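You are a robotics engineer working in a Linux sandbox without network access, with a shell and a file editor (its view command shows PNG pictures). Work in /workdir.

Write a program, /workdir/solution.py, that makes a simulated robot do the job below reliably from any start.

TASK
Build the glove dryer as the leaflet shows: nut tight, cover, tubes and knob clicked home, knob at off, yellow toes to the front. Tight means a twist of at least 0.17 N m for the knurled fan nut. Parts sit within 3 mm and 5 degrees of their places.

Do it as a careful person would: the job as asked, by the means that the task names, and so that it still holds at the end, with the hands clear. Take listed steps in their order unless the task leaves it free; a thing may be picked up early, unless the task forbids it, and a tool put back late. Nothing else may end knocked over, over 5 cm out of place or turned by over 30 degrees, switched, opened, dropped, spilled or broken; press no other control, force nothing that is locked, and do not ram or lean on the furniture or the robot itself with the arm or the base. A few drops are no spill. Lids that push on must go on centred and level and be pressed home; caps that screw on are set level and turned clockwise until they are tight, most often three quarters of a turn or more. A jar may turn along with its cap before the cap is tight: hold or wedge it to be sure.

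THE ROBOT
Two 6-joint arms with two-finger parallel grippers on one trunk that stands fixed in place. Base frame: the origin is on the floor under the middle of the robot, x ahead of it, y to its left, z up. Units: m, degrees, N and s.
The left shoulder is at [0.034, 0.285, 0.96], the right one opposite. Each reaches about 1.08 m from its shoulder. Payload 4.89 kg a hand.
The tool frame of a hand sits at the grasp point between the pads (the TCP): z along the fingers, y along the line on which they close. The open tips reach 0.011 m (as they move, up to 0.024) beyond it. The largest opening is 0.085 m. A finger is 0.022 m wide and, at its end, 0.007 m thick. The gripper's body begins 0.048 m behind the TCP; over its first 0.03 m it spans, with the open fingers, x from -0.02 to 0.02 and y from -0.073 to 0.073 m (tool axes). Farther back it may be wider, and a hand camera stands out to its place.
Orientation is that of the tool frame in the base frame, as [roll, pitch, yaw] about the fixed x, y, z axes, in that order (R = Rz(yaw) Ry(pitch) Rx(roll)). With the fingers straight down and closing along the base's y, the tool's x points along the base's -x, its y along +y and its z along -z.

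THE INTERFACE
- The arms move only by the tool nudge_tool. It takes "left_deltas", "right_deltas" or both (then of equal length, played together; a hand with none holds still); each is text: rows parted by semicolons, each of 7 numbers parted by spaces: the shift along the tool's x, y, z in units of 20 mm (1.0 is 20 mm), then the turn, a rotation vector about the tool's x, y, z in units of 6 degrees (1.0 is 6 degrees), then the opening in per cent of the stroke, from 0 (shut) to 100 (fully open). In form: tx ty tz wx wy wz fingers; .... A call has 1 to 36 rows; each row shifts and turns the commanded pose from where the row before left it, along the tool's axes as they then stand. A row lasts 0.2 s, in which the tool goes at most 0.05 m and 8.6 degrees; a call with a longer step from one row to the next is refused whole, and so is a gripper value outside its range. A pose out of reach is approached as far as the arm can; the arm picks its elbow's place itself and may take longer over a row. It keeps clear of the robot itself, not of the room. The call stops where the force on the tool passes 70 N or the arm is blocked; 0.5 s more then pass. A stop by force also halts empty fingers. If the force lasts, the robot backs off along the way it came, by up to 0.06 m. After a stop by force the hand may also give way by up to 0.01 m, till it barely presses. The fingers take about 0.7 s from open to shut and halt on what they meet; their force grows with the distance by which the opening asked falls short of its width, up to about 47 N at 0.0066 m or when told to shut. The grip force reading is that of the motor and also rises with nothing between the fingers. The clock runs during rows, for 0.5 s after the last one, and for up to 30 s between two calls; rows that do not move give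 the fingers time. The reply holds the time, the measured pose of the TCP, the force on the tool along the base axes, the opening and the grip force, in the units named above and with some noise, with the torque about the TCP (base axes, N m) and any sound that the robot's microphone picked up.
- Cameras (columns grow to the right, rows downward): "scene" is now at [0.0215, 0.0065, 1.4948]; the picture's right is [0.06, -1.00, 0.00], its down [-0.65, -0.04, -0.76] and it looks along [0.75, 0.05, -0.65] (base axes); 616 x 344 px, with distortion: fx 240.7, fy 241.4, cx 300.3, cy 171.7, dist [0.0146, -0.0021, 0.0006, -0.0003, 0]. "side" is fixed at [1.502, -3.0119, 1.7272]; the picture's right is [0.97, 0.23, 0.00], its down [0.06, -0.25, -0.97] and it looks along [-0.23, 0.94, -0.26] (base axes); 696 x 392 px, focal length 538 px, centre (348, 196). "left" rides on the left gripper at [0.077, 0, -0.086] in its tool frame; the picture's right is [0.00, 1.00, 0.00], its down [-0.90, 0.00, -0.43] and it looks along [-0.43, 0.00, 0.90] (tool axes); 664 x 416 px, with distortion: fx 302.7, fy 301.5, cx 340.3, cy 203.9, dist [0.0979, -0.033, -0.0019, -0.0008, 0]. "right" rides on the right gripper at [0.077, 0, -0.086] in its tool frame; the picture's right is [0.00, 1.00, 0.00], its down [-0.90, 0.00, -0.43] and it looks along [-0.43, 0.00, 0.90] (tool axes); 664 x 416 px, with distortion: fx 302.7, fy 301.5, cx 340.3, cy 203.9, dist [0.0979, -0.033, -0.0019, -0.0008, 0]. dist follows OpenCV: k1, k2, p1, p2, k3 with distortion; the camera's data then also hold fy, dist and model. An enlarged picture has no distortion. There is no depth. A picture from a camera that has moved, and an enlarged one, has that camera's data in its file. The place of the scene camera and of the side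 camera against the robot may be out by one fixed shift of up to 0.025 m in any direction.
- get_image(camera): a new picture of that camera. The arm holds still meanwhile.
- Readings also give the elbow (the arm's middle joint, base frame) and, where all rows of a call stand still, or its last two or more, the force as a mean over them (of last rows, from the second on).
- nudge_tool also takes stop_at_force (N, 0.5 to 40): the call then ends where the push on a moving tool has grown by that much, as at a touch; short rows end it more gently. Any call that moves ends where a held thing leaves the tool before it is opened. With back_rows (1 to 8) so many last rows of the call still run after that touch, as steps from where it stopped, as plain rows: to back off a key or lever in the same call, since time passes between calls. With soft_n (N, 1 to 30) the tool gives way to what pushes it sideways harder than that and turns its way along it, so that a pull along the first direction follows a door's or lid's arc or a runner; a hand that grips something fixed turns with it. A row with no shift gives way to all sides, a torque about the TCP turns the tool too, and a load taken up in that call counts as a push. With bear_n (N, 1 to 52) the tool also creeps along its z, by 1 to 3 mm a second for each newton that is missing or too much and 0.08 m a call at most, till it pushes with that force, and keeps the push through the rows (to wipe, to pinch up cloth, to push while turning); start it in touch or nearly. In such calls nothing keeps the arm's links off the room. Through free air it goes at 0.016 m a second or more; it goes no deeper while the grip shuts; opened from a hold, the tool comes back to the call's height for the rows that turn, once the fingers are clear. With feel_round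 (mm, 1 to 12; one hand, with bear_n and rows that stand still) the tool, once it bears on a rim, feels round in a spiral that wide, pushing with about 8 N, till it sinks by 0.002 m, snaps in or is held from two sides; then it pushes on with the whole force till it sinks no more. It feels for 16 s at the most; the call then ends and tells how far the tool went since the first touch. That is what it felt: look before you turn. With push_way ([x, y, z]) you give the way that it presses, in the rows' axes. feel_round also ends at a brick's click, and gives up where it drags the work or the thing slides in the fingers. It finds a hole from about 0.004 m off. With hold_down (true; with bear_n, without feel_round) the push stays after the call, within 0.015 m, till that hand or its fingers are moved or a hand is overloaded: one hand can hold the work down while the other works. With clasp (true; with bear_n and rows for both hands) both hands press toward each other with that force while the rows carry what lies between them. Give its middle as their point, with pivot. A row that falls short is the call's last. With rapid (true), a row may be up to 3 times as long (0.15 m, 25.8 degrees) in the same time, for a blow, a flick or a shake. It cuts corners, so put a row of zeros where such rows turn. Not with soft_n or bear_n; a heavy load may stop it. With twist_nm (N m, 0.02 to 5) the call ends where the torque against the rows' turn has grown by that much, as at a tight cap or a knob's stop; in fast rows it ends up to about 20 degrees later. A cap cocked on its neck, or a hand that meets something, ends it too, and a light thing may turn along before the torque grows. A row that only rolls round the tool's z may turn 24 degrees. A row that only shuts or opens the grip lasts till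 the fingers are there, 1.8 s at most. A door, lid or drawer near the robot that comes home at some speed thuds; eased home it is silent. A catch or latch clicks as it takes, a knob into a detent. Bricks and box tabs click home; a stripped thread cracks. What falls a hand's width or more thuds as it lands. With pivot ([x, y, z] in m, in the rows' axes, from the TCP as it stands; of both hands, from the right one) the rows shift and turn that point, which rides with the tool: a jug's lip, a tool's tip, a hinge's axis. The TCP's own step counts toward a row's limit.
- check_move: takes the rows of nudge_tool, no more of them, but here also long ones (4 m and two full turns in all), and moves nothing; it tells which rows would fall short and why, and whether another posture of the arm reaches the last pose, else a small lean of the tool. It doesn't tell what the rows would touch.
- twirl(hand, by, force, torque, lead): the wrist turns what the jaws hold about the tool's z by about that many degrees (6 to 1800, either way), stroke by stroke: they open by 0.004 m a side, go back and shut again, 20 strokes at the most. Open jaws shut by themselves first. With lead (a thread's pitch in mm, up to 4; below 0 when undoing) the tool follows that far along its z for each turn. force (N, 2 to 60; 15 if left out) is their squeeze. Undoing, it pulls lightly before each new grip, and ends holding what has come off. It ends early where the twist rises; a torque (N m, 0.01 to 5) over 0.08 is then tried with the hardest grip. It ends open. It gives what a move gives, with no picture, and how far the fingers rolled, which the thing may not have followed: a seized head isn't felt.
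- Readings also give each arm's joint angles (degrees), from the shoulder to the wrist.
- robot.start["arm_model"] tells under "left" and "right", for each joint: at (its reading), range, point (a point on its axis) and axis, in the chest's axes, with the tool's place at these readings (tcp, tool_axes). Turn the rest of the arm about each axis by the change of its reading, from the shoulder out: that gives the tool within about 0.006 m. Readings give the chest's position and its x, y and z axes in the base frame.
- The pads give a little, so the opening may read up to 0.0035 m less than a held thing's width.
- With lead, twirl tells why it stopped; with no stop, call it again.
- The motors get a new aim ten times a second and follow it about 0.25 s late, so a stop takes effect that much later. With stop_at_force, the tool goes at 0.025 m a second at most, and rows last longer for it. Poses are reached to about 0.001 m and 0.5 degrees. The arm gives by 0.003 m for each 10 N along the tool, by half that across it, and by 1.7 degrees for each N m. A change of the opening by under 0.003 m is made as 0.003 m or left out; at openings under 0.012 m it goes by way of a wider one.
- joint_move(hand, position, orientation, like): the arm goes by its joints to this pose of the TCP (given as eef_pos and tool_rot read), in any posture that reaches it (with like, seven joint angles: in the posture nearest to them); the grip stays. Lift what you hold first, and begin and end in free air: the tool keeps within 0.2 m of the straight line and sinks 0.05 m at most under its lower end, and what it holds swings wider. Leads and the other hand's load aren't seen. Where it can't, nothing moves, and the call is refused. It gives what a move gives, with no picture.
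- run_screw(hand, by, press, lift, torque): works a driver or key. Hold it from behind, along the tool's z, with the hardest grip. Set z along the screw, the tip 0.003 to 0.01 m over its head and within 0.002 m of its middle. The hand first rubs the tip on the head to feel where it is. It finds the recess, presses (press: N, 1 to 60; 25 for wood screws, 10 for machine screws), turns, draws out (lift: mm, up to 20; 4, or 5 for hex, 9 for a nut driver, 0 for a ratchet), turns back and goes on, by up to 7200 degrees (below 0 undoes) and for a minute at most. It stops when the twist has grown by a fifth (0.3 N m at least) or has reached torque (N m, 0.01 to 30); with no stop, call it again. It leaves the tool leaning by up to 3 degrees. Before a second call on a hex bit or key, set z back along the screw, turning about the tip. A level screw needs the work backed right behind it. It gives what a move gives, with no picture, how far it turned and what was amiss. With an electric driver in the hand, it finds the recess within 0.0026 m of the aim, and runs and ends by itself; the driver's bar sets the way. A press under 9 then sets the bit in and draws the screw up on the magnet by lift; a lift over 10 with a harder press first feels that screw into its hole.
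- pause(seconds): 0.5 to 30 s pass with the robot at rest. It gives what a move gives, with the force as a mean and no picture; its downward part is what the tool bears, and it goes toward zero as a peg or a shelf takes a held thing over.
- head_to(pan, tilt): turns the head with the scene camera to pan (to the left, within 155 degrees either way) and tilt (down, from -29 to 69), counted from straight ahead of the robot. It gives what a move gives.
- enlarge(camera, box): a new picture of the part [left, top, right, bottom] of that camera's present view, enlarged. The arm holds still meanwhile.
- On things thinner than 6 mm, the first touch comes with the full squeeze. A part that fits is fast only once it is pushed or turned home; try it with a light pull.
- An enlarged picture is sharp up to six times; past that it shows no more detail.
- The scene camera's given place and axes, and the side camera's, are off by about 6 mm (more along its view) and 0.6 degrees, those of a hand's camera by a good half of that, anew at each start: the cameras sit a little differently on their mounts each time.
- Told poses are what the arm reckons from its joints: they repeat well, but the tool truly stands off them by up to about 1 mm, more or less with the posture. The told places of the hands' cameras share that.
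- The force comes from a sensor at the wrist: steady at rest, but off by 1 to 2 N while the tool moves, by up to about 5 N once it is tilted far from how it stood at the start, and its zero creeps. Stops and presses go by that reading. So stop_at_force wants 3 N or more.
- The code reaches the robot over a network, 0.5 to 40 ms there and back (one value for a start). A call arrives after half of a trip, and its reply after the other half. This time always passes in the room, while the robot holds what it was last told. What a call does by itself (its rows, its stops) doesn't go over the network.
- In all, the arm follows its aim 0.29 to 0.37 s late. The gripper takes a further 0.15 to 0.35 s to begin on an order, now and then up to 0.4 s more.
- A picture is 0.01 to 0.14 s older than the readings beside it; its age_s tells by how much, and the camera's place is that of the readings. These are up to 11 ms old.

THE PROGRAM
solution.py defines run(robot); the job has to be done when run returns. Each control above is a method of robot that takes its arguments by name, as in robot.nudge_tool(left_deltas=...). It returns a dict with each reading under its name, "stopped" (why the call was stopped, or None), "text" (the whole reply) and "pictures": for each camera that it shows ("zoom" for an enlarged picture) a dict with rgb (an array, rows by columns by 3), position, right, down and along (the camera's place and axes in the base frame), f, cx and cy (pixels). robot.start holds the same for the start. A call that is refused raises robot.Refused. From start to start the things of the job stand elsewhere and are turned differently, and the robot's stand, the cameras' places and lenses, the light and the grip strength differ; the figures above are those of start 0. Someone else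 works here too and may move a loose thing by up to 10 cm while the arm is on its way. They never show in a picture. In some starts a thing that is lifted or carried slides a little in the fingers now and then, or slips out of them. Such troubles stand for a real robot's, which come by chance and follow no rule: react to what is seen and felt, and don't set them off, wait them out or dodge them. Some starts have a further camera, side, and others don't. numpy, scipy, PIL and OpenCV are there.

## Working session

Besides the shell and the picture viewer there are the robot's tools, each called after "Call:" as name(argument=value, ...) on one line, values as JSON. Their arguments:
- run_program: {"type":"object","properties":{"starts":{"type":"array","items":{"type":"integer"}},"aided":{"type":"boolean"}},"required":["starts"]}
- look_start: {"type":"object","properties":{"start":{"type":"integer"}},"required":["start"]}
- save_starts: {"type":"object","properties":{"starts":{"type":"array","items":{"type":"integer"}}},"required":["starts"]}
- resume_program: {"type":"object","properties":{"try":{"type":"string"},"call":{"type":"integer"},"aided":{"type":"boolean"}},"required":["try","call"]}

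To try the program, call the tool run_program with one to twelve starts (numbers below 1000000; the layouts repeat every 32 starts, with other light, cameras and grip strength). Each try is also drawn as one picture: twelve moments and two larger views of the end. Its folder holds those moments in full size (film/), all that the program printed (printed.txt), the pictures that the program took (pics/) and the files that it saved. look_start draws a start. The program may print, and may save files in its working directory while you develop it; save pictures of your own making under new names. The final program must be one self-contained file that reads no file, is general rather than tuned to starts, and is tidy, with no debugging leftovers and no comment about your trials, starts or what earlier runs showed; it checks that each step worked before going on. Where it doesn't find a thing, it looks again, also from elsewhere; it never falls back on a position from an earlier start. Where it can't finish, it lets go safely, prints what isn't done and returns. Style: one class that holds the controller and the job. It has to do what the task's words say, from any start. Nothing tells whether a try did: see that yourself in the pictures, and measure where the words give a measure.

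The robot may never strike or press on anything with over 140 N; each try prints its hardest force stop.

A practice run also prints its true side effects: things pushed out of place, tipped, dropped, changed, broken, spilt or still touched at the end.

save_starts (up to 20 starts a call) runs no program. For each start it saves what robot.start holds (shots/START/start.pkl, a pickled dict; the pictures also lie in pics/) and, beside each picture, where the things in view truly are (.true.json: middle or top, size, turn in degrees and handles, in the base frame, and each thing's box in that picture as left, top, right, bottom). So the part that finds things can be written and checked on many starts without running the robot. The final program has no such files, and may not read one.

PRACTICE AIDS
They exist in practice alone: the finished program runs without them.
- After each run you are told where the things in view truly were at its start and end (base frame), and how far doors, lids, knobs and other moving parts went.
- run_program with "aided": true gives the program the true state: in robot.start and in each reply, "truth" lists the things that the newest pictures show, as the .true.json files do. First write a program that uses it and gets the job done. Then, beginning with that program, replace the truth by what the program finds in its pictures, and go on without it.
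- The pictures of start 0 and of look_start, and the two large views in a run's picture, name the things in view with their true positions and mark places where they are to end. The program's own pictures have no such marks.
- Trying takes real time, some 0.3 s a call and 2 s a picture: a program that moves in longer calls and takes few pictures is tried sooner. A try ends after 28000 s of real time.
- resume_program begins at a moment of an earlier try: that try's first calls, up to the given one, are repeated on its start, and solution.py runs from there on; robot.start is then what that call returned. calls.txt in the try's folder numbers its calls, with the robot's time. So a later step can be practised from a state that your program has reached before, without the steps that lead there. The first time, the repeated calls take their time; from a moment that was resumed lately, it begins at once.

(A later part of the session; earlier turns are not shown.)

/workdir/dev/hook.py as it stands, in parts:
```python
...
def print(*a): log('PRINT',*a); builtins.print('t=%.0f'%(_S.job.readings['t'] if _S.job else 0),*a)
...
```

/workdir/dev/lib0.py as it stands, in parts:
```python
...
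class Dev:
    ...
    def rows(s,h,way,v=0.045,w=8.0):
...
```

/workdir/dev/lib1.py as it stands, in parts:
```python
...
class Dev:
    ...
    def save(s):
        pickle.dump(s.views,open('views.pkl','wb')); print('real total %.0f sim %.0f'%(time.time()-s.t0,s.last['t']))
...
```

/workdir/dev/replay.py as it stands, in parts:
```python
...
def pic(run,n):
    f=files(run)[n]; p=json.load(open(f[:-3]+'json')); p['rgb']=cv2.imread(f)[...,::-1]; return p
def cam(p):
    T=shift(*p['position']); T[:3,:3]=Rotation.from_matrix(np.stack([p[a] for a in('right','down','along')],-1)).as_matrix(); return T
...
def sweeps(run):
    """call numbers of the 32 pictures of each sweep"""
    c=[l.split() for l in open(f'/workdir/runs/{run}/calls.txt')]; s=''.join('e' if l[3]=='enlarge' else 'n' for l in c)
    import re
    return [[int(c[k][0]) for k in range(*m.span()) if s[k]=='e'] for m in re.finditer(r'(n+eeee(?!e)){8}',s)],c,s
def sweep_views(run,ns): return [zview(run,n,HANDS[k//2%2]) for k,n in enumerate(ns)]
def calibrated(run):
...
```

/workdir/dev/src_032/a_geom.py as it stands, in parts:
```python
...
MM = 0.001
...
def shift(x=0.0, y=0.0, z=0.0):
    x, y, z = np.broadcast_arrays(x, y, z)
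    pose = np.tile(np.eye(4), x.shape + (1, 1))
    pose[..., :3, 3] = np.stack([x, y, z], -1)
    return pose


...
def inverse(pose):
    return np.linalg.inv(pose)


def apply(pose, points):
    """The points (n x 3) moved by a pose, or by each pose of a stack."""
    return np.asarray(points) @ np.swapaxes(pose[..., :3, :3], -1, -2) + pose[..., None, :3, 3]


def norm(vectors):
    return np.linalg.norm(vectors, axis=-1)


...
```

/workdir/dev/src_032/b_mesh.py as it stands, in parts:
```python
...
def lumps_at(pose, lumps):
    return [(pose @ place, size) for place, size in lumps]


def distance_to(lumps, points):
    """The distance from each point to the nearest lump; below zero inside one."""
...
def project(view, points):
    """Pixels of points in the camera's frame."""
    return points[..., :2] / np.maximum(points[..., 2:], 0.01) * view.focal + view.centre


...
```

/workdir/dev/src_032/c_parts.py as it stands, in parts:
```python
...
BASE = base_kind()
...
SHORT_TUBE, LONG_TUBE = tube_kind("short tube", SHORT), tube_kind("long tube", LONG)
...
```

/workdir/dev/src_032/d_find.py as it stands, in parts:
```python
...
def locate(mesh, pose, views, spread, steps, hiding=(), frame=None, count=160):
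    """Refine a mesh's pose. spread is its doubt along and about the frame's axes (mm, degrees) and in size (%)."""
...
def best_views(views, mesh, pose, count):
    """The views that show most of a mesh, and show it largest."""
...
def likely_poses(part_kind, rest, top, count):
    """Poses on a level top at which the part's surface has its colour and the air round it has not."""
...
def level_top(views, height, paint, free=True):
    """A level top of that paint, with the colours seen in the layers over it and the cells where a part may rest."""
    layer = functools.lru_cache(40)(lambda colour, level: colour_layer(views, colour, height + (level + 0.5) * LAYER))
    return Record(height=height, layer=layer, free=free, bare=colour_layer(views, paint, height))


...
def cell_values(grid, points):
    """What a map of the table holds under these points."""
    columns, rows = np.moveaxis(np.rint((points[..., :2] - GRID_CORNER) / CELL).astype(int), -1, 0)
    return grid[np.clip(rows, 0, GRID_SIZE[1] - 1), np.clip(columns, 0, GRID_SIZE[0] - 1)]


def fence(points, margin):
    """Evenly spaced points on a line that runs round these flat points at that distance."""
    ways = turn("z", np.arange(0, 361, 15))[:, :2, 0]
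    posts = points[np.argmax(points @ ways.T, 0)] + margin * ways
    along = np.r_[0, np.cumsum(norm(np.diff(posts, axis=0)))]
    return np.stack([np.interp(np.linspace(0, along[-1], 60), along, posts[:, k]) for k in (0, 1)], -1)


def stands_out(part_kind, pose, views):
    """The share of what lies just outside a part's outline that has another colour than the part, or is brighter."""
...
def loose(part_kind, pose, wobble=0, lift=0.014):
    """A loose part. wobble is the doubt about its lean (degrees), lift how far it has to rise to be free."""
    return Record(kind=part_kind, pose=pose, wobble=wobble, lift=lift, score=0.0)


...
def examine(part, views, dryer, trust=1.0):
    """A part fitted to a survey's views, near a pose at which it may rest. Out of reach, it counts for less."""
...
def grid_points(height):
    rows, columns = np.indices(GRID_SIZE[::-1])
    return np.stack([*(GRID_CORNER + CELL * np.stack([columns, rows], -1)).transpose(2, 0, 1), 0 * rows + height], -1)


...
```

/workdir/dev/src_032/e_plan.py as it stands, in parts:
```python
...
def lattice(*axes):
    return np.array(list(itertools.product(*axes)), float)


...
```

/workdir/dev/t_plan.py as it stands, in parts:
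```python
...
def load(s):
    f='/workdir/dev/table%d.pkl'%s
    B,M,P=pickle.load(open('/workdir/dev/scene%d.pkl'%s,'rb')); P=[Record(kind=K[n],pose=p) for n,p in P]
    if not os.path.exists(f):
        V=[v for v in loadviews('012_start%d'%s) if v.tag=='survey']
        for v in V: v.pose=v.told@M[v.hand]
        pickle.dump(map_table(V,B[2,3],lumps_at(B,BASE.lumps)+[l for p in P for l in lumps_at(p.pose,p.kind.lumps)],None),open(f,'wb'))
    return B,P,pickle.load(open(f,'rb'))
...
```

View /workdir/runs/032_start2012/film.png

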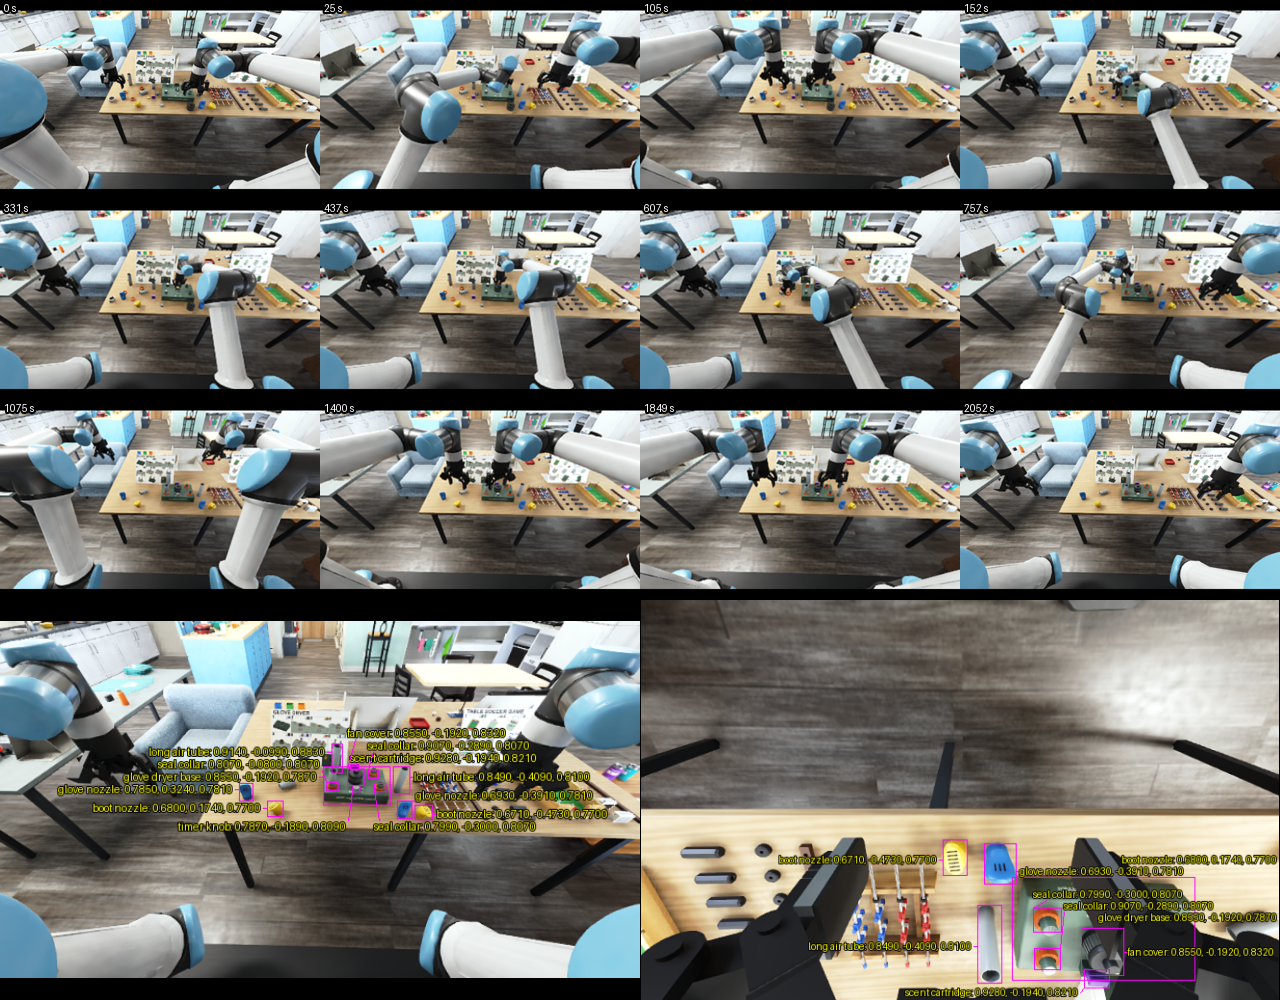

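```bash
cd /workdir && cp dev/cand_032.py dev/final_032.py; cat dev/replay.py; cat src/d_find.py
```

```text
# replay the surveys of any run (hooked or not) from its pics/ folder
exec(open('/workdir/dev/vis.py').read())
@functools.lru_cache(None)
def files(run):
    fs=sorted(glob.glob(f'/workdir/runs/{run}/pics/*_zoom.png'),key=lambda f:int(os.path.basename(f).split('_')[0]))
    return dict(zip([int(l.split()[0]) for l in open(f'/workdir/runs/{run}/calls.txt') if 'enlarge' in l],fs))
def pic(run,n):
    f=files(run)[n]; p=json.load(open(f[:-3]+'json')); p['rgb']=cv2.imread(f)[...,::-1]; return p
def cam(p):
    T=shift(*p['position']); T[:3,:3]=Rotation.from_matrix(np.stack([p[a] for a in('right','down','along')],-1)).as_matrix(); return T
def zview(run,n,hand,width=STROKE):
    p=pic(run,n); v=make_view(p,hand,cam(p)@inverse(CAMERA_MOUNT),width); v.n=n; v.rgb=v.pyramid[1]; return v
def sweeps(run):
    """call numbers of the 32 pictures of each sweep"""
    c=[l.split() for l in open(f'/workdir/runs/{run}/calls.txt')]; s=''.join('e' if l[3]=='enlarge' else 'n' for l in c)
    import re
    return [[int(c[k][0]) for k in range(*m.span()) if s[k]=='e'] for m in re.finditer(r'(n+eeee(?!e)){8}',s)],c,s
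def sweep_views(run,ns): return [zview(run,n,HANDS[k//2%2]) for k,n in enumerate(ns)]
def calibrated(run):
    S,c,s=sweeps(run); V=sweep_views(run,S[0]); B=find_base(V,BASE.mesh).pose
    k=S[0][-1]; bv,pv=[],[]; hand=0; last=k
    while k<len(s) and s[k:k+4]!='eeee' and len(bv)<8:
        if s[k]=='e':
            p=pic(run,k+1)
            if s[k-1]=='n':
                if bv and s[k-2]=='n' and s[k+1]=='e': 
                    if hand: break
                    hand=1
                if abs(p['f']-V[0].focal)>40: break
                bv.append(zview(run,k+1,HANDS[hand]))
            else: pv.append(zview(run,k+1,HANDS[hand]))
        k+=1
    B,M=calibrate(bv+best_views(V,BASE.mesh,B,8),pv,B)
    for v in V: v.pose=v.told@M[v.hand]
    return S,V,B,M


# --------------------------------------------------------------------------------------
# Finding parts in pictures
# --------------------------------------------------------------------------------------

TABLE_GUESS = 0.74
CELL, LAYER = 4 * MM, 8 * MM
GRID_CORNER, GRID_SIZE = np.array([0.3, -0.7]), (250, 350)


def ramp(values, zero, one):
    return np.clip((values - zero) / (one - zero), 0, 1)


def tones(rgb):
    """Each pixel's hue (degrees), depth of colour (0 to 1) and brightness (0 to 255)."""
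    hue, _, value = cv2.split(cv2.cvtColor(rgb.astype(np.float32), cv2.COLOR_RGB2HSV))
    return hue, (value - rgb.min(-1)) / (value + 25), value


def colour_maps(rgb):
    """How well each pixel suits each paint (0 to 255), judged against the table's wood and the glare on it."""
    hue, depth, value = tones(rgb)
    woody = (np.abs(hue - 38) < 14) & (depth > 0.17) & (depth < 0.55) & (value > 130)
    wood = [38, 0.35, 200]
    if woody.mean() > 0.08:
        woody &= depth * value > 0.65 * np.percentile((depth * value)[woody], 90)
        wood = [np.median(channel[woody]) for channel in (hue, depth, value)]
    near_hue, near_depth, near_value = tones(cv2.medianBlur(rgb, 61))
    glare = (near_value > wood[2] - 10) & (near_depth < wood[1]) & (np.abs(near_hue - wood[0] - 10) < 22)
    ground_hue = np.where(glare, np.maximum(near_hue, wood[0]), wood[0])
    ground_depth = np.where(glare, np.maximum(near_depth, 0.4 * wood[1]), wood[1])

    def hues(middle, half):
        return ramp(np.abs(wrap(hue - middle)), half + 3, half - 3)

    vivid = ramp(depth - ground_depth, 0.08, 0.22)
    green = hues(130, 55) * ramp(depth, 0.05, 0.11)
    blue = hues(212, 23) * ramp(depth, 0.15, 0.3)
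    plain = ramp(depth / wood[1], 0.8, 0.45) * (1 - green)
    washed_out = glare * ramp(np.abs(depth - near_depth), 0.1, 0.05) * ramp(depth, 0.04, 0.08) * (value > 240)
    pale_ground = (glare * ramp(near_depth, 0.05, 0.08) * ramp(depth / (near_depth + 0.01), 0.4, 0.65)
                   * ramp(value / (near_value + 1), 0.85, 0.93))
    # In warm light the leaflet's paper is as pale as that, but it has dark print close by.
    unprinted = ramp(cv2.erode(value, np.ones((25, 25))) / (near_value + 1), 0.7, 0.82)
    maps = dict(green=green, blue=blue, plain=plain, plain_apart=plain * (1 - pale_ground),
                purple=hues(292, 42) * ramp(depth, 0.1, 0.2),
                orange=hues((ground_hue - 1) / 2, (ground_hue - 1) / 2) * vivid,
                yellow=np.maximum(hues(wood[0] + 15, 20) * vivid,
                                  hues(wood[0] + 22, 12) * ramp(depth, 0.12, 0.25) * (1 - washed_out)),
                red=hues(0, 16) * ramp(depth, 0.1, 0.3),
                dark=ramp(value / wood[2], 0.6, 0.4) * ramp(depth, 0.5, 0.3) * (1 - green),
                wood=np.maximum(hues(wood[0], 14) * (1 - plain) * (1 - vivid) * ramp(value / wood[2], 0.3, 0.5),
                                np.maximum(washed_out, plain * pale_ground * unprinted)))
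    maps["brass"] = np.maximum(maps["yellow"] + maps["orange"], ramp(rgb.min(-1), 190, 235)).clip(0, 1)
    return {paint: (255 * suits).astype(np.uint8) for paint, suits in maps.items()}


def search_map(view, paint):
    """The colour map in which a paint is searched for; the plain parts' one leaves out wood that glare makes pale."""
    return view.colours["plain_apart" if paint == "plain" else paint]


def make_view(picture, hand, tool, opening):
    """A hand camera's picture, prepared for fitting. Its pose is the told one until it is calibrated."""
    told, axes = shift(*picture["position"]), np.stack([picture[axis] for axis in ("right", "down", "along")], -1)
    told[:3, :3] = Rotation.from_matrix(axes).as_matrix()
    rgb = np.ascontiguousarray(picture["rgb"])
    pyramid = {1: cv2.GaussianBlur(rgb, (0, 0), 0.6), 2: cv2.pyrDown(rgb)}
    for step in (4, 8):
        pyramid[step] = cv2.pyrDown(pyramid[step // 2])
    return Record(hand=hand, tool=tool, opening=opening, told=told, pose=told,
                  pyramid=pyramid, colours=colour_maps(pyramid[2]), size=np.array(rgb.shape[1::-1]),
                  focal=picture["f"], centre=np.array([picture["cx"], picture["cy"]]) - 0.5,
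                  fingers=apply(inverse(told) @ tool, finger_screens(opening)))


def screens_in(view, things):
    """The triangles that the fingers and these things (mesh, pose) turn toward a camera."""
    posed = [(mesh, inverse(view.pose) @ pose) for mesh, pose in things]
    return np.concatenate([view.fingers] + [apply(pose, mesh.triangles[facing(mesh, pose)]) for mesh, pose in posed])


def paint_match(mesh, pose, sightings):
    """How well the colours in the pictures suit the mesh's paints, each paint counting alike."""
    suits = {}
    for sighting in sightings:
        view, place = sighting.view, inverse(sighting.view.pose) @ pose
        front = facing(mesh, place)
        walls = np.concatenate([apply(place, mesh.triangles[front]), sighting.screens])
        for paint in set(mesh.paints[front]) & set(view.colours):
            points = apply(place, surface_points(mesh, np.flatnonzero(front & (mesh.paints == paint)), 40)[0])
            pixels = project(view, points)
            pixels = pixels[in_sight(view, pixels) & ~covered(points, walls)]
            if len(pixels):
                suits.setdefault(paint, []).extend(sample(view.colours[paint], pixels / 2) / 255)
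    return np.mean([np.mean(values) for values in suits.values()]) if suits else 0.0


def locate(mesh, pose, views, spread, steps, hiding=(), frame=None, count=160):
    """Refine a mesh's pose. spread is its doubt along and about the frame's axes (mm, degrees) and in size (%)."""
    centre = shift(*mesh.centre)
    frame = shift(*(pose @ centre)[:3, 3]) if frame is None else frame

    def pose_at(values):
        return frame @ twist(values) @ inverse(frame) @ pose

    def sighting(view):
        seen_from = inverse(view.pose)
        return Record(mesh=mesh, view=view, screens=screens_in(view, hiding), place=lambda values: (
            seen_from @ pose_at(values) @ centre @ np.diag([1 + values[6]] * 3 + [1]) @ inverse(centre)))

    sightings = [sighting(view) for view in views]
    result = fit(sightings, np.maximum(spread, 0.01) * [MM, MM, MM, 1, 1, 1, 0.01], steps, count)
    result.pose = pose_at(result.values)
    result.match = paint_match(mesh, result.pose, sightings)
    result.score = result.support * (0.3 + 0.7 * result.match)
    return result


def turn_to_mark(pose, views):
    """The knob's pose turned so that its red mark lies where the pictures show it."""
    poses = pose @ turn("z", np.arange(0, 360, 6))
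    mark = np.array([(0, along, 16) for along in (5, 7, 9, 11)]) * MM
    redness = sum(sample(view.colours["red"], project(view, apply(inverse(view.pose) @ poses, mark)) / 2).sum(1)
                  for view in views)
    return poses[np.argmax(redness + np.roll(redness, 1) + np.roll(redness, -1))] if redness.max() > 200 else pose


def trim_to_mark(pose, view, hiding):
    """The knob's pose turned so that its mark runs as it does in a much enlarged view."""
    result = locate(KNOB_MARK, pose, [view], [0.7, 0.7, 0, 0, 0, 4, 3], (8, 4, 4, 2, 2), hiding)
    return pose @ turn("z", result.values[5]) if result.score > 0.5 and result.seen > 30 else pose


def best_views(views, mesh, pose, count):
    """The views that show most of a mesh, and show it largest."""
    def worth(view):
        points = apply(inverse(view.pose) @ pose, mesh.corners[::7])
        share = in_sight(view, project(view, points)).mean()
        return (share > 0.3) * share ** 2 * view.focal / norm(points).mean()

    return [view for view in sorted(views, key=worth, reverse=True)[:count] if worth(view) > 0]


def seen_from_above(view, paint, height):
    """A colour map laid on the grid at that height, and which cells the picture covers."""
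    grid = inverse(view.pose) @ shift(*GRID_CORNER, height)
    lens = np.array([[view.focal, 0, view.centre[0]], [0, view.focal, view.centre[1]], [0, 0, 2]])
    warp = lens @ np.stack([grid[:3, 0] * CELL, grid[:3, 1] * CELL, grid[:3, 3]], -1)
    both = cv2.merge([search_map(view, paint), np.full_like(view.colours[paint], 255)])
    laid = cv2.warpPerspective(both, warp, GRID_SIZE, flags=cv2.INTER_LINEAR | cv2.WARP_INVERSE_MAP)
    xs, ys = (np.arange(size, dtype=np.float32) for size in GRID_SIZE)
    ahead = (warp[2, 0] * xs + warp[2, 2]) + (warp[2, 1] * ys)[:, None] > 0
    return laid[..., 0] * ahead / np.float32(255), laid[..., 1] * ahead / np.float32(255)


def colour_layer(views, paint, height):
    """For each cell at that height, the share of the views that show this paint there."""
    suits, seen = np.zeros((2, *GRID_SIZE[::-1]), np.float32)
    for view in views:
        more_suits, more_seen = seen_from_above(view, paint, height)
        suits += more_suits
        seen += more_seen
    return suits / (seen + 0.4)


def likely_poses(part_kind, rest, top, count):
    """Poses on a level top at which the part's surface has its colour and the air round it has not."""
    mesh = part_kind.mesh
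    corners = apply(rest.pose, mesh.corners)
    span = int((norm(corners[:, :2]).max() + 10 * MM) / CELL)
    heights = np.arange(LAYER / 2, corners[:, 2].max() + 10 * MM, LAYER)
    z, y, x = np.meshgrid(heights, *[np.arange(-span, span + 1) * CELL] * 2, indexing="ij")
    shown = np.isin(mesh.paints, (part_kind.colour, "brass")) & (mesh.normals @ rest.pose[2, :3] > -0.3)
    points, normals = surface_points(mesh, np.flatnonzero(shown), 3000)
    yaws = np.arange(0, rest.period or 1, 15)
    scores = []
    for yaw in yaws:
        pose = turn("z", yaw) @ rest.pose
        cells = np.floor(apply(pose, points - 2 * MM * normals) / [CELL, CELL, LAYER] + [span + 0.5, span + 0.5, 0])
        weights = np.zeros(x.shape, np.float32)
        np.add.at(weights, tuple(np.maximum(cells.T[::-1], 0).astype(int)), 1 / len(points))
        around = np.abs(distance_to(lumps_at(pose, part_kind.lumps), np.stack([x, y, z], -1)) - 7 * MM) < 4 * MM
        weights -= around / around.sum()
        scores.append(sum(cv2.filter2D(top.layer(part_kind.colour, level), -1, kernel)
                          for level, kernel in enumerate(weights)))
    best, best_yaw = np.max(scores, 0) * top.free, yaws[np.argmax(scores, 0)]
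    rows, columns = np.nonzero((best >= cv2.dilate(best, np.ones((9, 9)))) & (best > max(0.06, 0.35 * best.max())))
    return [shift(*GRID_CORNER + CELL * np.array([columns[k], rows[k]]), top.height)
            @ turn("z", best_yaw[rows[k], columns[k]]) @ rest.pose
            for k in np.argsort(-best[rows, columns])[:count]]


def level_top(views, height, paint, free=True):
    """A level top of that paint, with the colours seen in the layers over it and the cells where a part may rest."""
    layer = functools.lru_cache(40)(lambda colour, level: colour_layer(views, colour, height + (level + 0.5) * LAYER))
    return Record(height=height, layer=layer, free=free, bare=colour_layer(views, paint, height))


def find_base(views, dryer):
    """The base, with what is built onto it so far, in the views of a survey; None if it is not seen."""
    rest, table = Record(pose=np.eye(4), period=180), level_top(views, TABLE_GUESS, "wood")
    fits = [locate(dryer, pose @ turn("z", yaw), best_views(views, BASE.mesh, pose, 10),
                   [10, 10, 3, 0, 0, 5, 0], (8, 8, 4, 4, 2, 2), count=300)
            for pose in likely_poses(BASE, rest, table, 1) for yaw in (0, 180)]
    best = max(fits, key=lambda result: result.support, default=None)
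    return best if best and best.support > 0.25 else None


def calibrate(base_views, pad_views, base):
    """The base's pose, and how each hand's camera sits on its mount, from views of the base and the finger pads."""
    mounts = {hand: np.eye(4) for hand in HANDS}

    def base_at(values):
        return base @ twist(np.r_[values[:3], 0, 0, values[3]])

    def mount_at(values, hand):
        return mounts[hand] @ twist(values[4 + 6 * HANDS.index(hand):][:6])

    def sighting(view, mesh, screens, pose_at):
        return Record(mesh=mesh, view=view, screens=screens,
                      place=lambda values: inverse(view.told @ mount_at(values, view.hand)) @ pose_at(values))

    of_base = [sighting(view, BASE.mesh, view.fingers, base_at) for view in base_views]
    of_pads = [sighting(view, finger_pads(view.opening), view.fingers[:0], lambda _, view=view: view.tool)
               for view in pad_views]
    for sightings, steps in ((of_base, (8, 4, 2, 2)), (of_base + of_pads, (4, 2, 2, 1, 1))):
        values = fit(sightings, [5 * MM] * 3 + [2] + ([3 * MM] * 3 + [0.4] * 3) * 2, steps, 400).values
        base, mounts = base_at(values), {hand: mount_at(values, hand) for hand in HANDS}
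    return base, mounts


def cell_values(grid, points):
    """What a map of the table holds under these points."""
    columns, rows = np.moveaxis(np.rint((points[..., :2] - GRID_CORNER) / CELL).astype(int), -1, 0)
    return grid[np.clip(rows, 0, GRID_SIZE[1] - 1), np.clip(columns, 0, GRID_SIZE[0] - 1)]


def fence(points, margin):
    """Evenly spaced points on a line that runs round these flat points at that distance."""
    ways = turn("z", np.arange(0, 361, 15))[:, :2, 0]
    posts = points[np.argmax(points @ ways.T, 0)] + margin * ways
    along = np.r_[0, np.cumsum(norm(np.diff(posts, axis=0)))]
    return np.stack([np.interp(np.linspace(0, along[-1], 60), along, posts[:, k]) for k in (0, 1)], -1)


def stands_out(part_kind, pose, views):
    """The share of what lies just outside a part's outline that has another colour than the part, or is brighter."""
    alike = [1.0]
    for view in views:
        corners = project(view, apply(inverse(view.pose) @ pose, part_kind.mesh.corners))
        pixels = fence(corners, 5)
        outside, inside = (sample(view.pyramid[2], line / 2).max(-1) + 10 for line in (pixels, fence(corners, -4)))
        suits = sample(search_map(view, part_kind.colour), pixels / 2) / 255 * ramp(outside / inside, 1.45, 1.2)
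        alike.extend(suits[in_sight(view, pixels)])
    return 1 - np.mean(alike)


def loose(part_kind, pose, wobble=0, lift=0.014):
    """A loose part. wobble is the doubt about its lean (degrees), lift how far it has to rise to be free."""
    return Record(kind=part_kind, pose=pose, wobble=wobble, lift=lift, score=0.0)


def doubt_about(part):
    """The spread for locating a loose part near where it is believed to be."""
    turns = part.kind.period or 10 < lean(part.pose) < 170
    return [3, 3, part.wobble / 2, part.wobble, part.wobble, 6 * bool(turns), 1.5]


def find_parts(views, places, dryer, known, doubted, anywhere):
    """A loose part for each of these places. Those known are looked for where they were.

    The others are looked for as parts are laid out on a table and at the places tried; with anywhere also
    fallen over, propped up or on the dryer's deck. A find counts for less where a close look or a grip has
    failed on such a part (doubted).
    """
    found, missing = [], [place.kind for place in places]

    def accept(candidates):
        candidates = list(candidates)
        for part, other in itertools.product(candidates, doubted):
            if part.kind is other.kind and norm(apply(part.pose - other.pose, [part.kind.mesh.centre])[0]) < 8 * MM:
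                part.score *= 0.7
        for part in sorted(candidates, key=lambda part: -part.score * (1.15 if part.kind is LONG_TUBE else 1)):
            index = next((k for k, other in enumerate(missing) if other is part.kind), None)
            if part.score > 0.25 and index is not None and not any(overlap(part, other) for other in found):
                found.append(part)
                del missing[index]

    accept(examine(part, views, dryer) for part in known)
    height = dryer.pose[2, 3]
    over_table, over_deck = (distance_to(dryer.lumps, grid_points(height + up * MM)) for up in (10, DECK + 10))
    tops = [level_top(views, height, "wood", over_table > 5 * MM)]
    if anywhere and missing:
        tops.append(level_top(views, height + DECK * MM, "green", (over_table < 0) & (over_deck > 3 * MM)))
    guesses, props = [], dryer.lumps + [entry for part in found for entry in lumps_at(part.pose, part.kind.lumps)]
    for part_kind in {entry.name: entry for entry in missing}.values():
        rests = part_kind.rests if anywhere or part_kind in (SHORT_TUBE, LONG_TUBE) else part_kind.rests[:1]
        for top, rest in itertools.product(tops, rests):
            for pose in likely_poses(part_kind, rest, top, 30):
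                ground = cell_values(top.bare, fence(apply(pose, part_kind.mesh.corners)[:, :2], 12 * MM))
                trust = ramp(np.mean(ground > 0.2), 0.25, 0.65) if top is tops[0] else 0.9
                guesses.append((loose(part_kind, pose, rest.wobble), trust * (1 if rest is rests[0] else 0.95)))
        if any(place.tried and place.kind is part_kind for place in places):
            guesses += [(loose(part_kind, dryer.pose @ place.pose @ shift(0, 0, up), 4, place.travel + 0.012), 0.95)
                        for place in places if place.kind is part_kind for up in (0, place.travel)]
        for rest in part_kind.propped if anywhere else ():
            guesses += [(loose(part_kind, pose, rest.wobble), 0.85)
                        for pose in likely_poses(part_kind, rest, tops[0], 30)
                        if distance_to(props, outer_points(part_kind, pose)).min() < 10 * MM]
    accept(examine(part, views, dryer, trust) for part, trust in guesses
           if trust > 0.4 and not any(overlap(part, other) for other in found))
    return found


def nearby(pose):
    """A pose and others round it, from which a fit may get past a shadow or a wrong edge."""
    ways = 8 * MM * turn("z", np.arange(0, 360, 60))[:, :2, 0]
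    return [pose, *shift(*ways.T) @ pose]


def examine(part, views, dryer, trust=1.0):
    """A part fitted to a survey's views, near a pose at which it may rest. Out of reach, it counts for less."""
    part_kind, pose, mesh, hiding = part.kind, part.pose, part.kind.mesh, [(dryer.mesh, dryer.pose)]
    views, starts = best_views(views, mesh, pose, 6), [pose]
    if part_kind is BOOT and not 10 < lean(pose) < 170:
        starts = pose @ turn("z", np.arange(0, 360, 30))
    elif mesh.centre[2] > 35 * MM and 45 < lean(pose) < 135 and stands_out(part_kind, pose, views) > 0.5:
        starts = pose @ shift(0, 0, np.arange(-24, 25, 12) * MM)
    spread = np.multiply(doubt_about(part), [1.3] * 6 + [0])
    result = max((locate(mesh, start, views, spread, (2, 2), hiding, count=80) for start in starts),
                 key=lambda result: result.score * stands_out(part_kind, result.pose, views))
    if part_kind.colour not in ("plain", "dark") and result.match > 0.3 and result.support < 0.7:
        result = max((locate(mesh, start, views, spread, (2, 2), hiding, count=80) for start in nearby(result.pose)),
                     key=lambda result: result.support * result.score)
    if result.match > 0.2:
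        pose = turn_to_mark(result.pose, views) if part_kind is KNOB else result.pose
        result = locate(mesh, pose, views, doubt_about(part), (1, 1), hiding, count=80)
    found = loose(part_kind, result.pose, part.wobble, part.lift)
    lowest = apply(result.pose, mesh.corners)[:, 2].min() - dryer.pose[2, 3]
    reach = min(norm((apply(result.pose, [mesh.centre])[0] - shoulder_of(hand))[:2]) for hand in HANDS)
    found.score = (result.score * trust * min(1.0, result.seen / 60) * ramp(lowest, -12 * MM, -5 * MM)
                   * ramp(stands_out(part_kind, result.pose, views), 0.2, 0.9) * (1 - 0.4 * ramp(reach, 1.1, 1.13)))
    return found


def best_fit(mesh, starts, views, spread, **options):
    return max((locate(mesh, start, views, spread, (2, 2, 1, 1), count=200, **options) for start in starts),
               key=lambda result: result.score)


def find_in_hand(part_kind, pose, view):
    """A held part, which may have slid or swung round between the pads."""
    mesh, pinch = part_kind.mesh_in_hand, view.tool @ shift(0, 0, 0.015)
    across = unit(np.cross(pinch[:3, 1], UP))
    frame = pinch.copy()
    frame[:3, :3] = np.stack([across, np.cross(UP, across), UP], -1)
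    slides = shift(0, 0, -np.arange(0, min(0.04, 1.6 * mesh.centre[2]), 0.006)) @ pose
    best = best_fit(mesh, [pose], [view], [0.7, 0.5, 1.3, 0.3, 0.6, 0.3, 1.5], frame=frame)
    slid = best_fit(mesh, slides, [view], [0.7, 0.5, 3, 0.3, 2, 0.3, 3], frame=frame)
    change = inverse(frame) @ slid.pose @ inverse(pose) @ frame
    if (change[2, 3] < -2.5 * MM or lean(change) > 4.5) and slid.score > max(best.score + 0.06, 0.35):
        best = slid
    if best.score < 0.4:
        swings = pinch @ turn("y", np.arange(-40, 41, 10)) @ inverse(pinch)
        starts = swings[:, None] @ np.concatenate([slides[::2], shift(0, 0, [0.006, 0.013]) @ pose])
        swung = best_fit(mesh, starts.reshape(-1, 4, 4), [view], [3, 0.5, 3, 0.3, 4, 0.3, 1], frame=frame)
        if swung.score > max(best.score + 0.12, 0.42):
            best = swung
    return best


def find_at_place(place, dryer, views, close_up):
    """A part at its place on the dryer, with how far it is beside and above it (m), leans and is turned (degrees)."""
    part_kind, pose, hiding = place.kind, dryer.pose @ place.pose, [(dryer.mesh, dryer.pose)]
    mesh, spread = part_kind.mesh, [0.8, 0.8, 3, 1, 1, 5 * bool(part_kind.period), 3]
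    starts = pose @ shift(0, 0, np.arange(0, 0.001 if place.fast else place.travel + 0.004, 0.006))
    if part_kind is KNOB:
        starts = [turn_to_mark(start, views) for start in starts]
    best = best_fit(mesh, starts, views, spread, hiding=hiding)
    if close_up:
        best.pose = trim_to_mark(best.pose, close_up, hiding)
    if part_kind in (GLOVE, BOOT) and best.score < 0.45:
        turned = pose @ turn("z", np.arange(15, part_kind.period, 15))
        best = best_fit(mesh, [best.pose, *turned], views, spread, hiding=hiding)
    if not place.fast and best.score < 0.55 and (best.pose - pose)[2, 3] > 5 * MM:
        ways = turn("z", np.arange(0, 360, 45))
        cocked = [pose @ ways @ shift(aside * MM, 0, place.travel - sunk * MM) @ turn("y", angle) @ inverse(ways)
                  for aside, sunk, angle in ((7, 0, 0), (3, 3, 15), (1, 5, 30))]
        other = best_fit(mesh, np.concatenate(cocked), views, [2, 2, 2, 6, 6, 0, 1], hiding=hiding)
        best = other if other.score > best.score + 0.08 else best
    miss = inverse(pose) @ best.pose
    offset = apply(miss, [mesh.centre])[0] - mesh.centre
    best.beside, best.above, best.leans = norm(offset[:2]), offset[2], lean(miss)
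    best.turned = wrap(heading(miss[:3, 0]), part_kind.period) if part_kind in (KNOB, GLOVE, BOOT) else 0.0
    return best


def overlap(first, second):
    def reaches_into(part, other):
        core = (part.kind.mesh.corners + part.kind.mesh.centre) / 2
        return distance_to(lumps_at(other.pose, other.kind.lumps), apply(part.pose, core)).min() < 0

    return reaches_into(first, second) or reaches_into(second, first)


def grid_points(height):
    rows, columns = np.indices(GRID_SIZE[::-1])
    return np.stack([*(GRID_CORNER + CELL * np.stack([columns, rows], -1)).transpose(2, 0, 1), 0 * rows + height], -1)


def distance_map(region):
    """The distance from each cell to a region of cells; below zero inside it."""
    inside, outside = (cv2.distanceTransform(cells.astype(np.uint8), cv2.DIST_L2, 5) for cells in (region, ~region))
    return np.clip((outside - inside) * CELL, -1, 1)


def largest_patch(cells):
    count, labels, facts, _ = cv2.connectedComponentsWithStats(cells.astype(np.uint8))
    return labels == 1 + np.argmax(facts[1:, cv2.CC_STAT_AREA]) if count > 1 else cells


def wide_patches(cells, width):
    return cv2.morphologyEx(cells.astype(np.uint8), cv2.MORPH_OPEN, np.ones((width, width))) > 0


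def hull_of(cells):
    return cv2.fillConvexPoly(np.zeros(cells.shape, np.uint8), cv2.convexHull(np.argwhere(cells)[:, ::-1]), 1) > 0


def map_table(views, height, known, earlier):
    """Distances to the table's edge, to low things that are not among the known lumps, and to the leaflet.

    As a floor may look like the table, its top is only trusted between places where things have been seen to stand.
    """
    wood, above = colour_layer(views, "wood", height), colour_layer(views, "wood", height + 0.04)
    gaps = distance_to(known, grid_points(height + 0.008))
    surely_top, maybe_top = (hull_of(largest_patch(wide_patches(cv2.blur(wood, (3, 3)) > share, 5)) | (gaps < -0.004))
                             for share in (0.7, 0.45))
    strange = gaps > 0.02
    ahead = grid_points(height)[..., 0]
    hidden = wide_patches(strange & (cv2.blur(wood, (5, 5)) < 0.3), 11)
    behind_work = maybe_top & (ahead > ahead[surely_top].mean() - 0.1)
    leaflet = hidden & (distance_map(largest_patch(wide_patches(hidden & behind_work, 7))) < 0.15)
    stood_on = hull_of((gaps < 0.012) | (earlier.stood_on if earlier else False))
    clutter = wide_patches(strange & maybe_top & (above < 0.25), 2)
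    return Record(height=height, stood_on=stood_on, edge=distance_map(~(surely_top & stood_on)),
                  leaflet=distance_map(leaflet), clutter=distance_map(clutter))
```

```bash
cd /workdir && cat > /tmp/t2.py <<'E'
exec(open('/workdir/dev/replay.py').read())
run='032_start2012'
S,V,B,M=calibrated(run); print(len(S),B[:3,3]); pickle.dump((S,B,M),open('/tmp/c2012.pkl','wb'))
dryer=Record(pose=B,mesh=BASE.mesh,lumps=lumps_at(B,BASE.lumps))
true=shift(0.849,-0.409,B[2,3])
for k in (0,1,2):
    V=sweep_views(run,S[k])
    for v in V: v.pose=v.told@M[v.hand]
    over=distance_to(dryer.lumps,grid_points(B[2,3]+.01)); top=level_top(V,B[2,3],'wood',over>5*MM)
    P=likely_poses(LONG_TUBE,LONG_TUBE.rests[0],top,30); d=[norm((p-true)[:2,3]) for p in P]; print(k,len(P),np.argmin(d),min(d))
    pose=P[np.argmin(d)]
    ground=cell_values(top.bare,fence(apply(pose,LONG_TUBE.mesh.corners)[:,:2],12*MM)); print(' ground',np.mean(ground>.2),ground.round(2)[::3])
    for p in (pose,true):
        f=examine(loose(LONG_TUBE,p),V,dryer); vs=best_views(V,LONG_TUBE.mesh,f.pose,6); r=locate(LONG_TUBE.mesh,f.pose,vs,[1,1,0,0,0,0,1],(1,),count=80)
        print(' ',f.pose[:3,3],'score',f.score,'sup',r.support,'match',r.match,'stands',stands_out(LONG_TUBE,f.pose,vs))
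    if k==0:
        vs=best_views(V,LONG_TUBE.mesh,true,6); ims=[]
        for v in vs:
            c=project(v,apply(inverse(v.pose)@true,[LONG_TUBE.mesh.centre]))[0]
            a=cv2.getRectSubPix(np.ascontiguousarray(v.rgb[...,::-1]),(260,260),tuple(map(float,c)))
            b=cv2.getRectSubPix(cv2.resize(v.colours['plain_apart'],None,fx=2,fy=2),(260,260),tuple(map(float,c)))
            w=cv2.getRectSubPix(cv2.resize(v.colours['wood'],None,fx=2,fy=2),(260,260),tuple(map(float,c)))
            ims.append(np.vstack([a,cv2.cvtColor(b,cv2.COLOR_GRAY2BGR),cv2.cvtColor(w,cv2.COLOR_GRAY2BGR)]))
        cv2.imwrite('/tmp/a.png',np.hstack(ims[:5]))
E
python3 /tmp/t2.py
```

```text
33 [ 0.8558 -0.1924  0.739 ]
0 30 21 0.16831518053936784
 ground 0.13333333333333333 [0.06 0.57 0.53 0.16 0.03 0.26 0.01 0.15 0.04 0.13 0.01 0.06 0.   0.   0.   0.   0.01 0.   0.   0.  ]
  [ 0.8207 -0.5714  0.739 ] score 0.16830869301793597 sup 0.3460022157082025 match 0.5362133 stands 0.6936650619310377
  [ 0.8479 -0.4088  0.739 ] score 0.2544116470733453 sup 0.6521806051384125 match 0.3203127 stands 0.7293147926487615
1 25 14 0.18252123164169148
 ground 0.03333333333333333 [0.06 0.06 0.13 0.11 0.1  0.19 0.18 0.17 0.1  0.05 0.02 0.   0.   0.   0.   0.1  0.   0.   0.   0.09]
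  [ 0.7253 -0.2756  0.739 ] score 0.07994932484867528 sup 0.16246533204427896 match 0.46427855 stands 0.7568364154608191
  [ 0.8481 -0.4088  0.739 ] score 0.23089045502248748 sup 0.6686772088897672 match 0.33368984 stands 0.6528780060256959
2 30 10 0.09588534820294498
 ground 0.03333333333333333 [0.   0.   0.   0.   0.   0.   0.   0.   0.   0.   0.   0.   0.   0.   0.   0.04 0.03 0.   0.04 0.  ]
  [ 0.8334 -0.507   0.739 ] score 0.0786630515718569 sup 0.14064688627526883 match 0.5180393 stands 0.7972228997711872
  [ 0.8483 -0.4087  0.739 ] score 0.28640459779595084 sup 0.636635959889249 match 0.30751637 stands 0.8083183032498524
```

View /tmp/a.png

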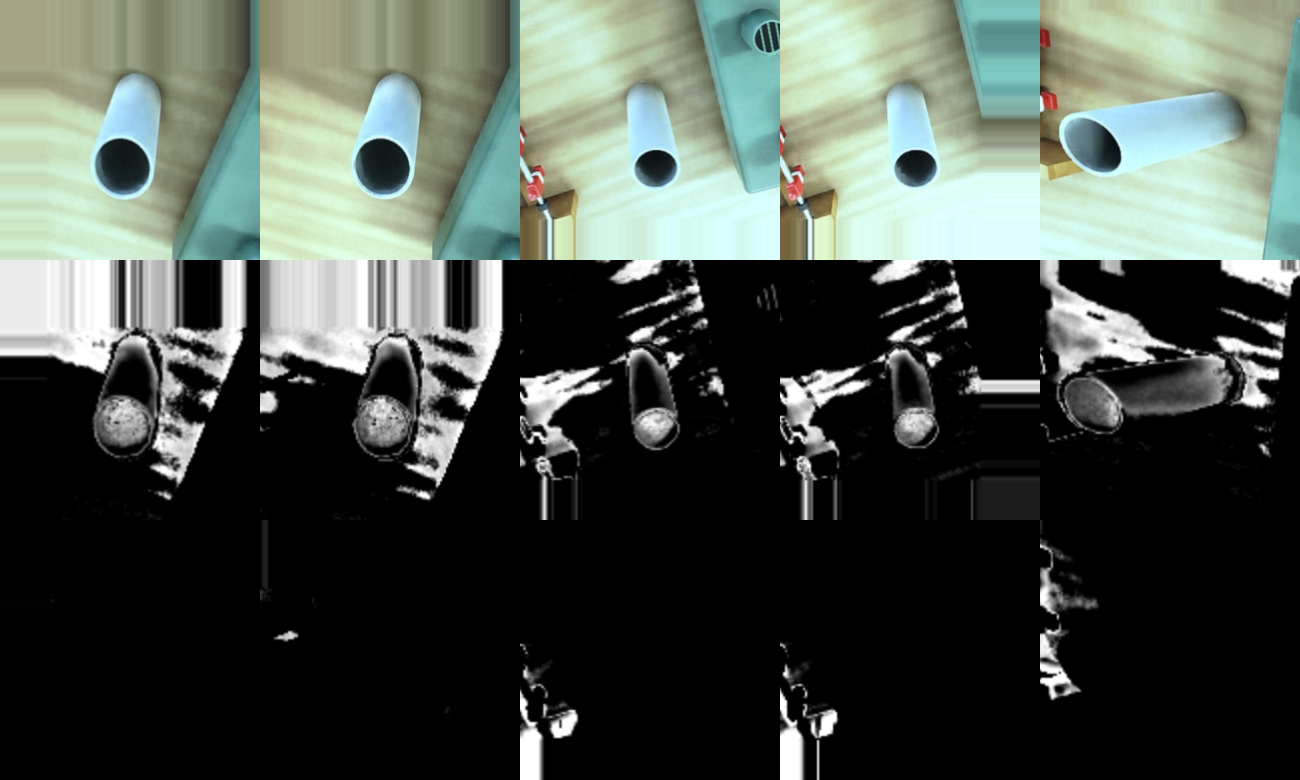

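```bash
cd /workdir && df -h /workdir | tail -1; ls runs | wc -l; ls -d runs/*/pics | wc -l; ls shots | wc -l; cat dev/b_find.py; cat dev/b_sum.py; ls dev/bench | sed 's/.*\.//' | sort | uniq -c
```

```text
/dev/vda        252G   18G   64G  23% /
186
186
32
# b_find.py TAG k n [patch.py] : find_parts on the first sweep of every stored try
exec(open('/workdir/dev/replay.py').read())
tag=sys.argv[1]; k,n=map(int,sys.argv[2:4])
for f in sys.argv[4:]: exec(open(f).read())
seen={}
for f in sorted(glob.glob('/workdir/dev/bench/*.cal')): seen[int(f.split('start')[1][:-4])]=f
_ex,_so=examine,stands_out; C=[]; last=[0]
def stands_out(*a):
    last[0]=_so(*a); return last[0]
def examine(part,views,dryer,trust=1.0):
    r=_ex(part,views,dryer,trust); r.trust=trust; r.so=last[0]; C.append(r); return r
only=[int(x) for x in os.environ.get('ONLY','').split()]
for s,f in [x for x in sorted(seen.items()) if not only or x[0] in only][k::n]:
    out=f'/workdir/dev/bench/{s}.{tag}'
    if os.path.exists(out): continue
    run=os.path.basename(f)[:-4]; S,B,M=pickle.load(open(f,'rb')); V=sweep_views(run,S[0]); t=time.process_time(); C.clear()
    for v in V: v.pose=v.told@M[v.hand]
    dryer=Record(pose=B,mesh=BASE.mesh,lumps=lumps_at(B,BASE.lumps)); places=[p for st in leaflet_steps() for p in st]
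    P=find_parts(V,places,dryer,[],[],False)
    T=map_table(V,B[2,3],dryer.lumps+[l for p in P for l in lumps_at(p.pose,p.kind.lumps)],None)
    rec=lambda p:dict(kind=p.kind.name,pose=p.pose,c=apply(p.pose,[p.kind.mesh.centre])[0],score=p.score,trust=p.trust,so=p.so,found=any(p is q for q in P),free=not any(overlap(p,q) for q in P))
    pickle.dump(dict(run=run,c=[rec(p) for p in C if p.score>.03 or any(p is q for q in P)],n=len(C),t=time.process_time()-t,edge=T.edge.astype(np.float16),leaflet=T.leaflet.astype(np.float16),clutter=T.clutter.astype(np.float16)),open(out,'wb'))
exec(open('/workdir/dev/vis.py').read())
import collections
for tag in sys.argv[1:]:
    fs=sorted(glob.glob(f'/workdir/dev/bench/*.{tag}'),key=lambda f:int(os.path.basename(f).split('.')[0])); G=collections.defaultdict(list); F=collections.defaultdict(list); miss=[]; wrong=[]; tt=[]
    for f in fs:
        s=int(os.path.basename(f).split('.')[0]); d=pickle.load(open(f,'rb')); tr=truth(s); tt.append(d['t'])
        for t in tr:
            kd=NAMES[t['name']]
            if kd is BASE: continue
            m=[c for c in d['c'] if c['kind']==kd.name and norm((c['c']-t['centre'])[:2])<.012]
            ok=[c for c in m if c['found']]; b=max(ok or m,key=lambda c:c['score'],default=None)
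            if not ok: miss.append('%d %s %s'%(s,kd.name,'sc %.2f tr %.2f so %.2f'%(b['score'],b['trust'],b['so']) if b else 'no cand'))
            else: G[kd.name].append((b['score'],s,b['trust'],b['so']))
        for c in d['c']:
            right=any(NAMES[t['name']].name==c['kind'] and norm((c['c']-t['centre'])[:2])<.012 for t in tr)
            if c['found'] and not right:
                if 'tube' in c['kind'] and c['score']>.3: G[c['kind']].append((c['score'],s,c['trust'],c['so']))
                else: wrong.append('%d %s %.2f (%.2f %.2f)'%(s,c['kind'],c['score'],*c['c'][:2]))
            if c['free'] and not right: F[c['kind']].append((c['score'],s,*c['c'][:2]))
        nf=sum(c['found'] for c in d['c'])
        if nf<18: miss.append('%d only %d'%(s,nf))
    print('=====',tag,len(fs),'cpu %.1f'%np.mean(tt)); print('MISS',miss); print('WRONG',wrong)
    for k in G:
        print('%-12s med %.2f low:'%(k,np.median([g[0] for g in G[k]])),' '.join('%.2f[%d t%.1f s%.2f]'%g for g in sorted(G[k])[:4]),'| false:',' '.join('%.2f[%d %.2f %.2f]'%g for g in sorted(F[k])[::-1][:3]))
     94 cal
     85 new
     85 old
     23 p1
     23 p2
     85 p3
     85 p4
     85 v3
```

```bash
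cd /workdir && cat > /tmp/t3.py <<'E'
exec(open('/workdir/dev/replay.py').read())
out={}
for d in sorted(glob.glob('/workdir/runs/*/pics')):
    run=d.split('/')[-2]; s=int(run.split('start')[1]) if 'start' in run else None
    if s is None or s in out or int(run[:3])<12: continue
    try:
        S,c,_=sweeps(run); ns=S[0]
        if ns[0]>4: continue
    except Exception as e: continue
    res=[]
    for h in (0,1):
        px=[]
        for k,n in enumerate(ns):
            if k//2%2!=h: continue
            p=pic(run,n); T=cam(p); g=lattice(np.arange(.62,1.0,.01),np.arange(-.45,.45,.01),[.74]); q=apply(inverse(T),g); uv=q[:,:2]/q[:,2:]*p['f']+[p['cx'],p['cy']]
            H,W=p['rgb'].shape[:2]; ok=(q[:,2]>0)&(uv[:,0]>0)&(uv[:,0]<W-1)&(uv[:,1]>0)&(uv[:,1]<H-1); uv=uv[ok].astype(int); px.append(p['rgb'][uv[:,1],uv[:,0]])
        px=np.concatenate(px).astype(float); res.append(px)
    out[s]=(run,res)
pickle.dump(out,open('/tmp/casts.pkl','wb')); print(len(out))
E
time python3 /tmp/t3.py
```

```text
125
real	0m39.708s
user	0m34.598s
sys	0m1.429s
```

```bash
cd /workdir && cat > /tmp/t4.py <<'E'
exec(open('/workdir/dev/replay.py').read())
D=pickle.load(open('/tmp/casts.pkl','rb')); rows=[]
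for s,(run,res) in D.items():
    for h,px in enumerate(res):
        ok=(px.max(1)<250)&(px.max(1)>90); L=np.log(px[ok]+1); a=np.median(L[:,0]-L[:,1]); b=np.median(L[:,2]-L[:,1])
        a75=np.percentile(L[:,0]-L[:,1],75); b25=np.percentile(L[:,2]-L[:,1],25)
        rows.append((s,h,a,b,a75,b25,np.median(px.max(1)),np.mean(px.max(1)>=250)))
R=np.array(rows); np.save('/tmp/R.npy',R)
print('pct',np.percentile(R[:,2:],[0,2,10,50,90,98,100],axis=0).round(3))
for col in (2,3):
  o=np.argsort(R[:,col]); print(R[o[:6]].round(3)); print(R[o[-4:]].round(3))
print(R[R[:,0]==2012].round(3))
im=np.full((700,900,3),255,np.uint8)
for r in R:
    c=(int(300+r[2]*1500),int(-r[3]*800)); cv2.circle(im,c,3,(255,0,0) if r[1] else (0,0,255),-1)
    if r[0]==2012: cv2.circle(im,c,9,(0,0,0),1)
for a,b in zip(R[::2],R[1::2]): cv2.line(im,(int(300+a[2]*1500),int(-a[3]*800)),(int(300+b[2]*1500),int(-b[3]*800)),(200,200,200),1)
cv2.imwrite('/tmp/a.png',im)
E
python3 /tmp/t4.py
```

```text
pct [[ -0.177  -0.462  -0.094  -0.522 134.      0.   ]
 [  0.028  -0.395   0.087  -0.455 152.92    0.   ]
 [  0.066  -0.36    0.128  -0.405 175.9     0.004]
 [  0.114  -0.287   0.184  -0.338 206.      0.067]
 [  0.171  -0.219   0.243  -0.283 230.1     0.282]
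 [  0.202  -0.156   0.275  -0.247 246.04    0.472]
 [  0.315  -0.087   0.396  -0.173 254.      0.557]]
[[3122.       1.      -0.177   -0.124    0.118   -0.255  244.       0.471]
 [2012.       1.      -0.149   -0.087   -0.094   -0.173  196.       0.096]
 [1291.       1.       0.004   -0.138    0.065   -0.23   209.       0.174]
 [1317.       1.       0.025   -0.219    0.102   -0.278  192.       0.055]
 [1340.       0.       0.027   -0.17     0.076   -0.246  215.       0.053]
 [ 151.       0.       0.028   -0.224    0.069   -0.29   197.       0.001]]
[[1315.       0.       0.211   -0.395    0.28    -0.439  251.       0.527]
 [ 224.       1.       0.212   -0.25     0.276   -0.316  213.       0.303]
 [ 170.       0.       0.244   -0.462    0.307   -0.511  231.       0.297]
 [ 190.       0.       0.315   -0.462    0.396   -0.522  252.       0.557]]
[[ 190.       0.       0.315   -0.462    0.396   -0.522  252.       0.557]
 [ 170.       0.       0.244   -0.462    0.307   -0.511  231.       0.297]
 [3026.       0.       0.19    -0.434    0.27    -0.484  191.       0.001]
 [ 136.       0.       0.189   -0.424    0.261   -0.457  214.       0.101]
 [ 150.       1.       0.177   -0.396    0.26    -0.455  210.       0.175]
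 [ 143.       0.       0.178   -0.395    0.244   -0.433  218.       0.158]]
[[1291.       1.       0.004   -0.138    0.065   -0.23   209.       0.174]
 [1340.       1.       0.077   -0.137    0.148   -0.22   201.       0.172]
 [3122.       1.      -0.177   -0.124    0.118   -0.255  244.       0.471]
 [2012.       1.      -0.149   -0.087   -0.094   -0.173  196.       0.096]]
[[2012.       0.       0.111   -0.285    0.179   -0.323  252.       0.525]
 [2012.       1.      -0.149   -0.087   -0.094   -0.173  196.       0.096]]
```

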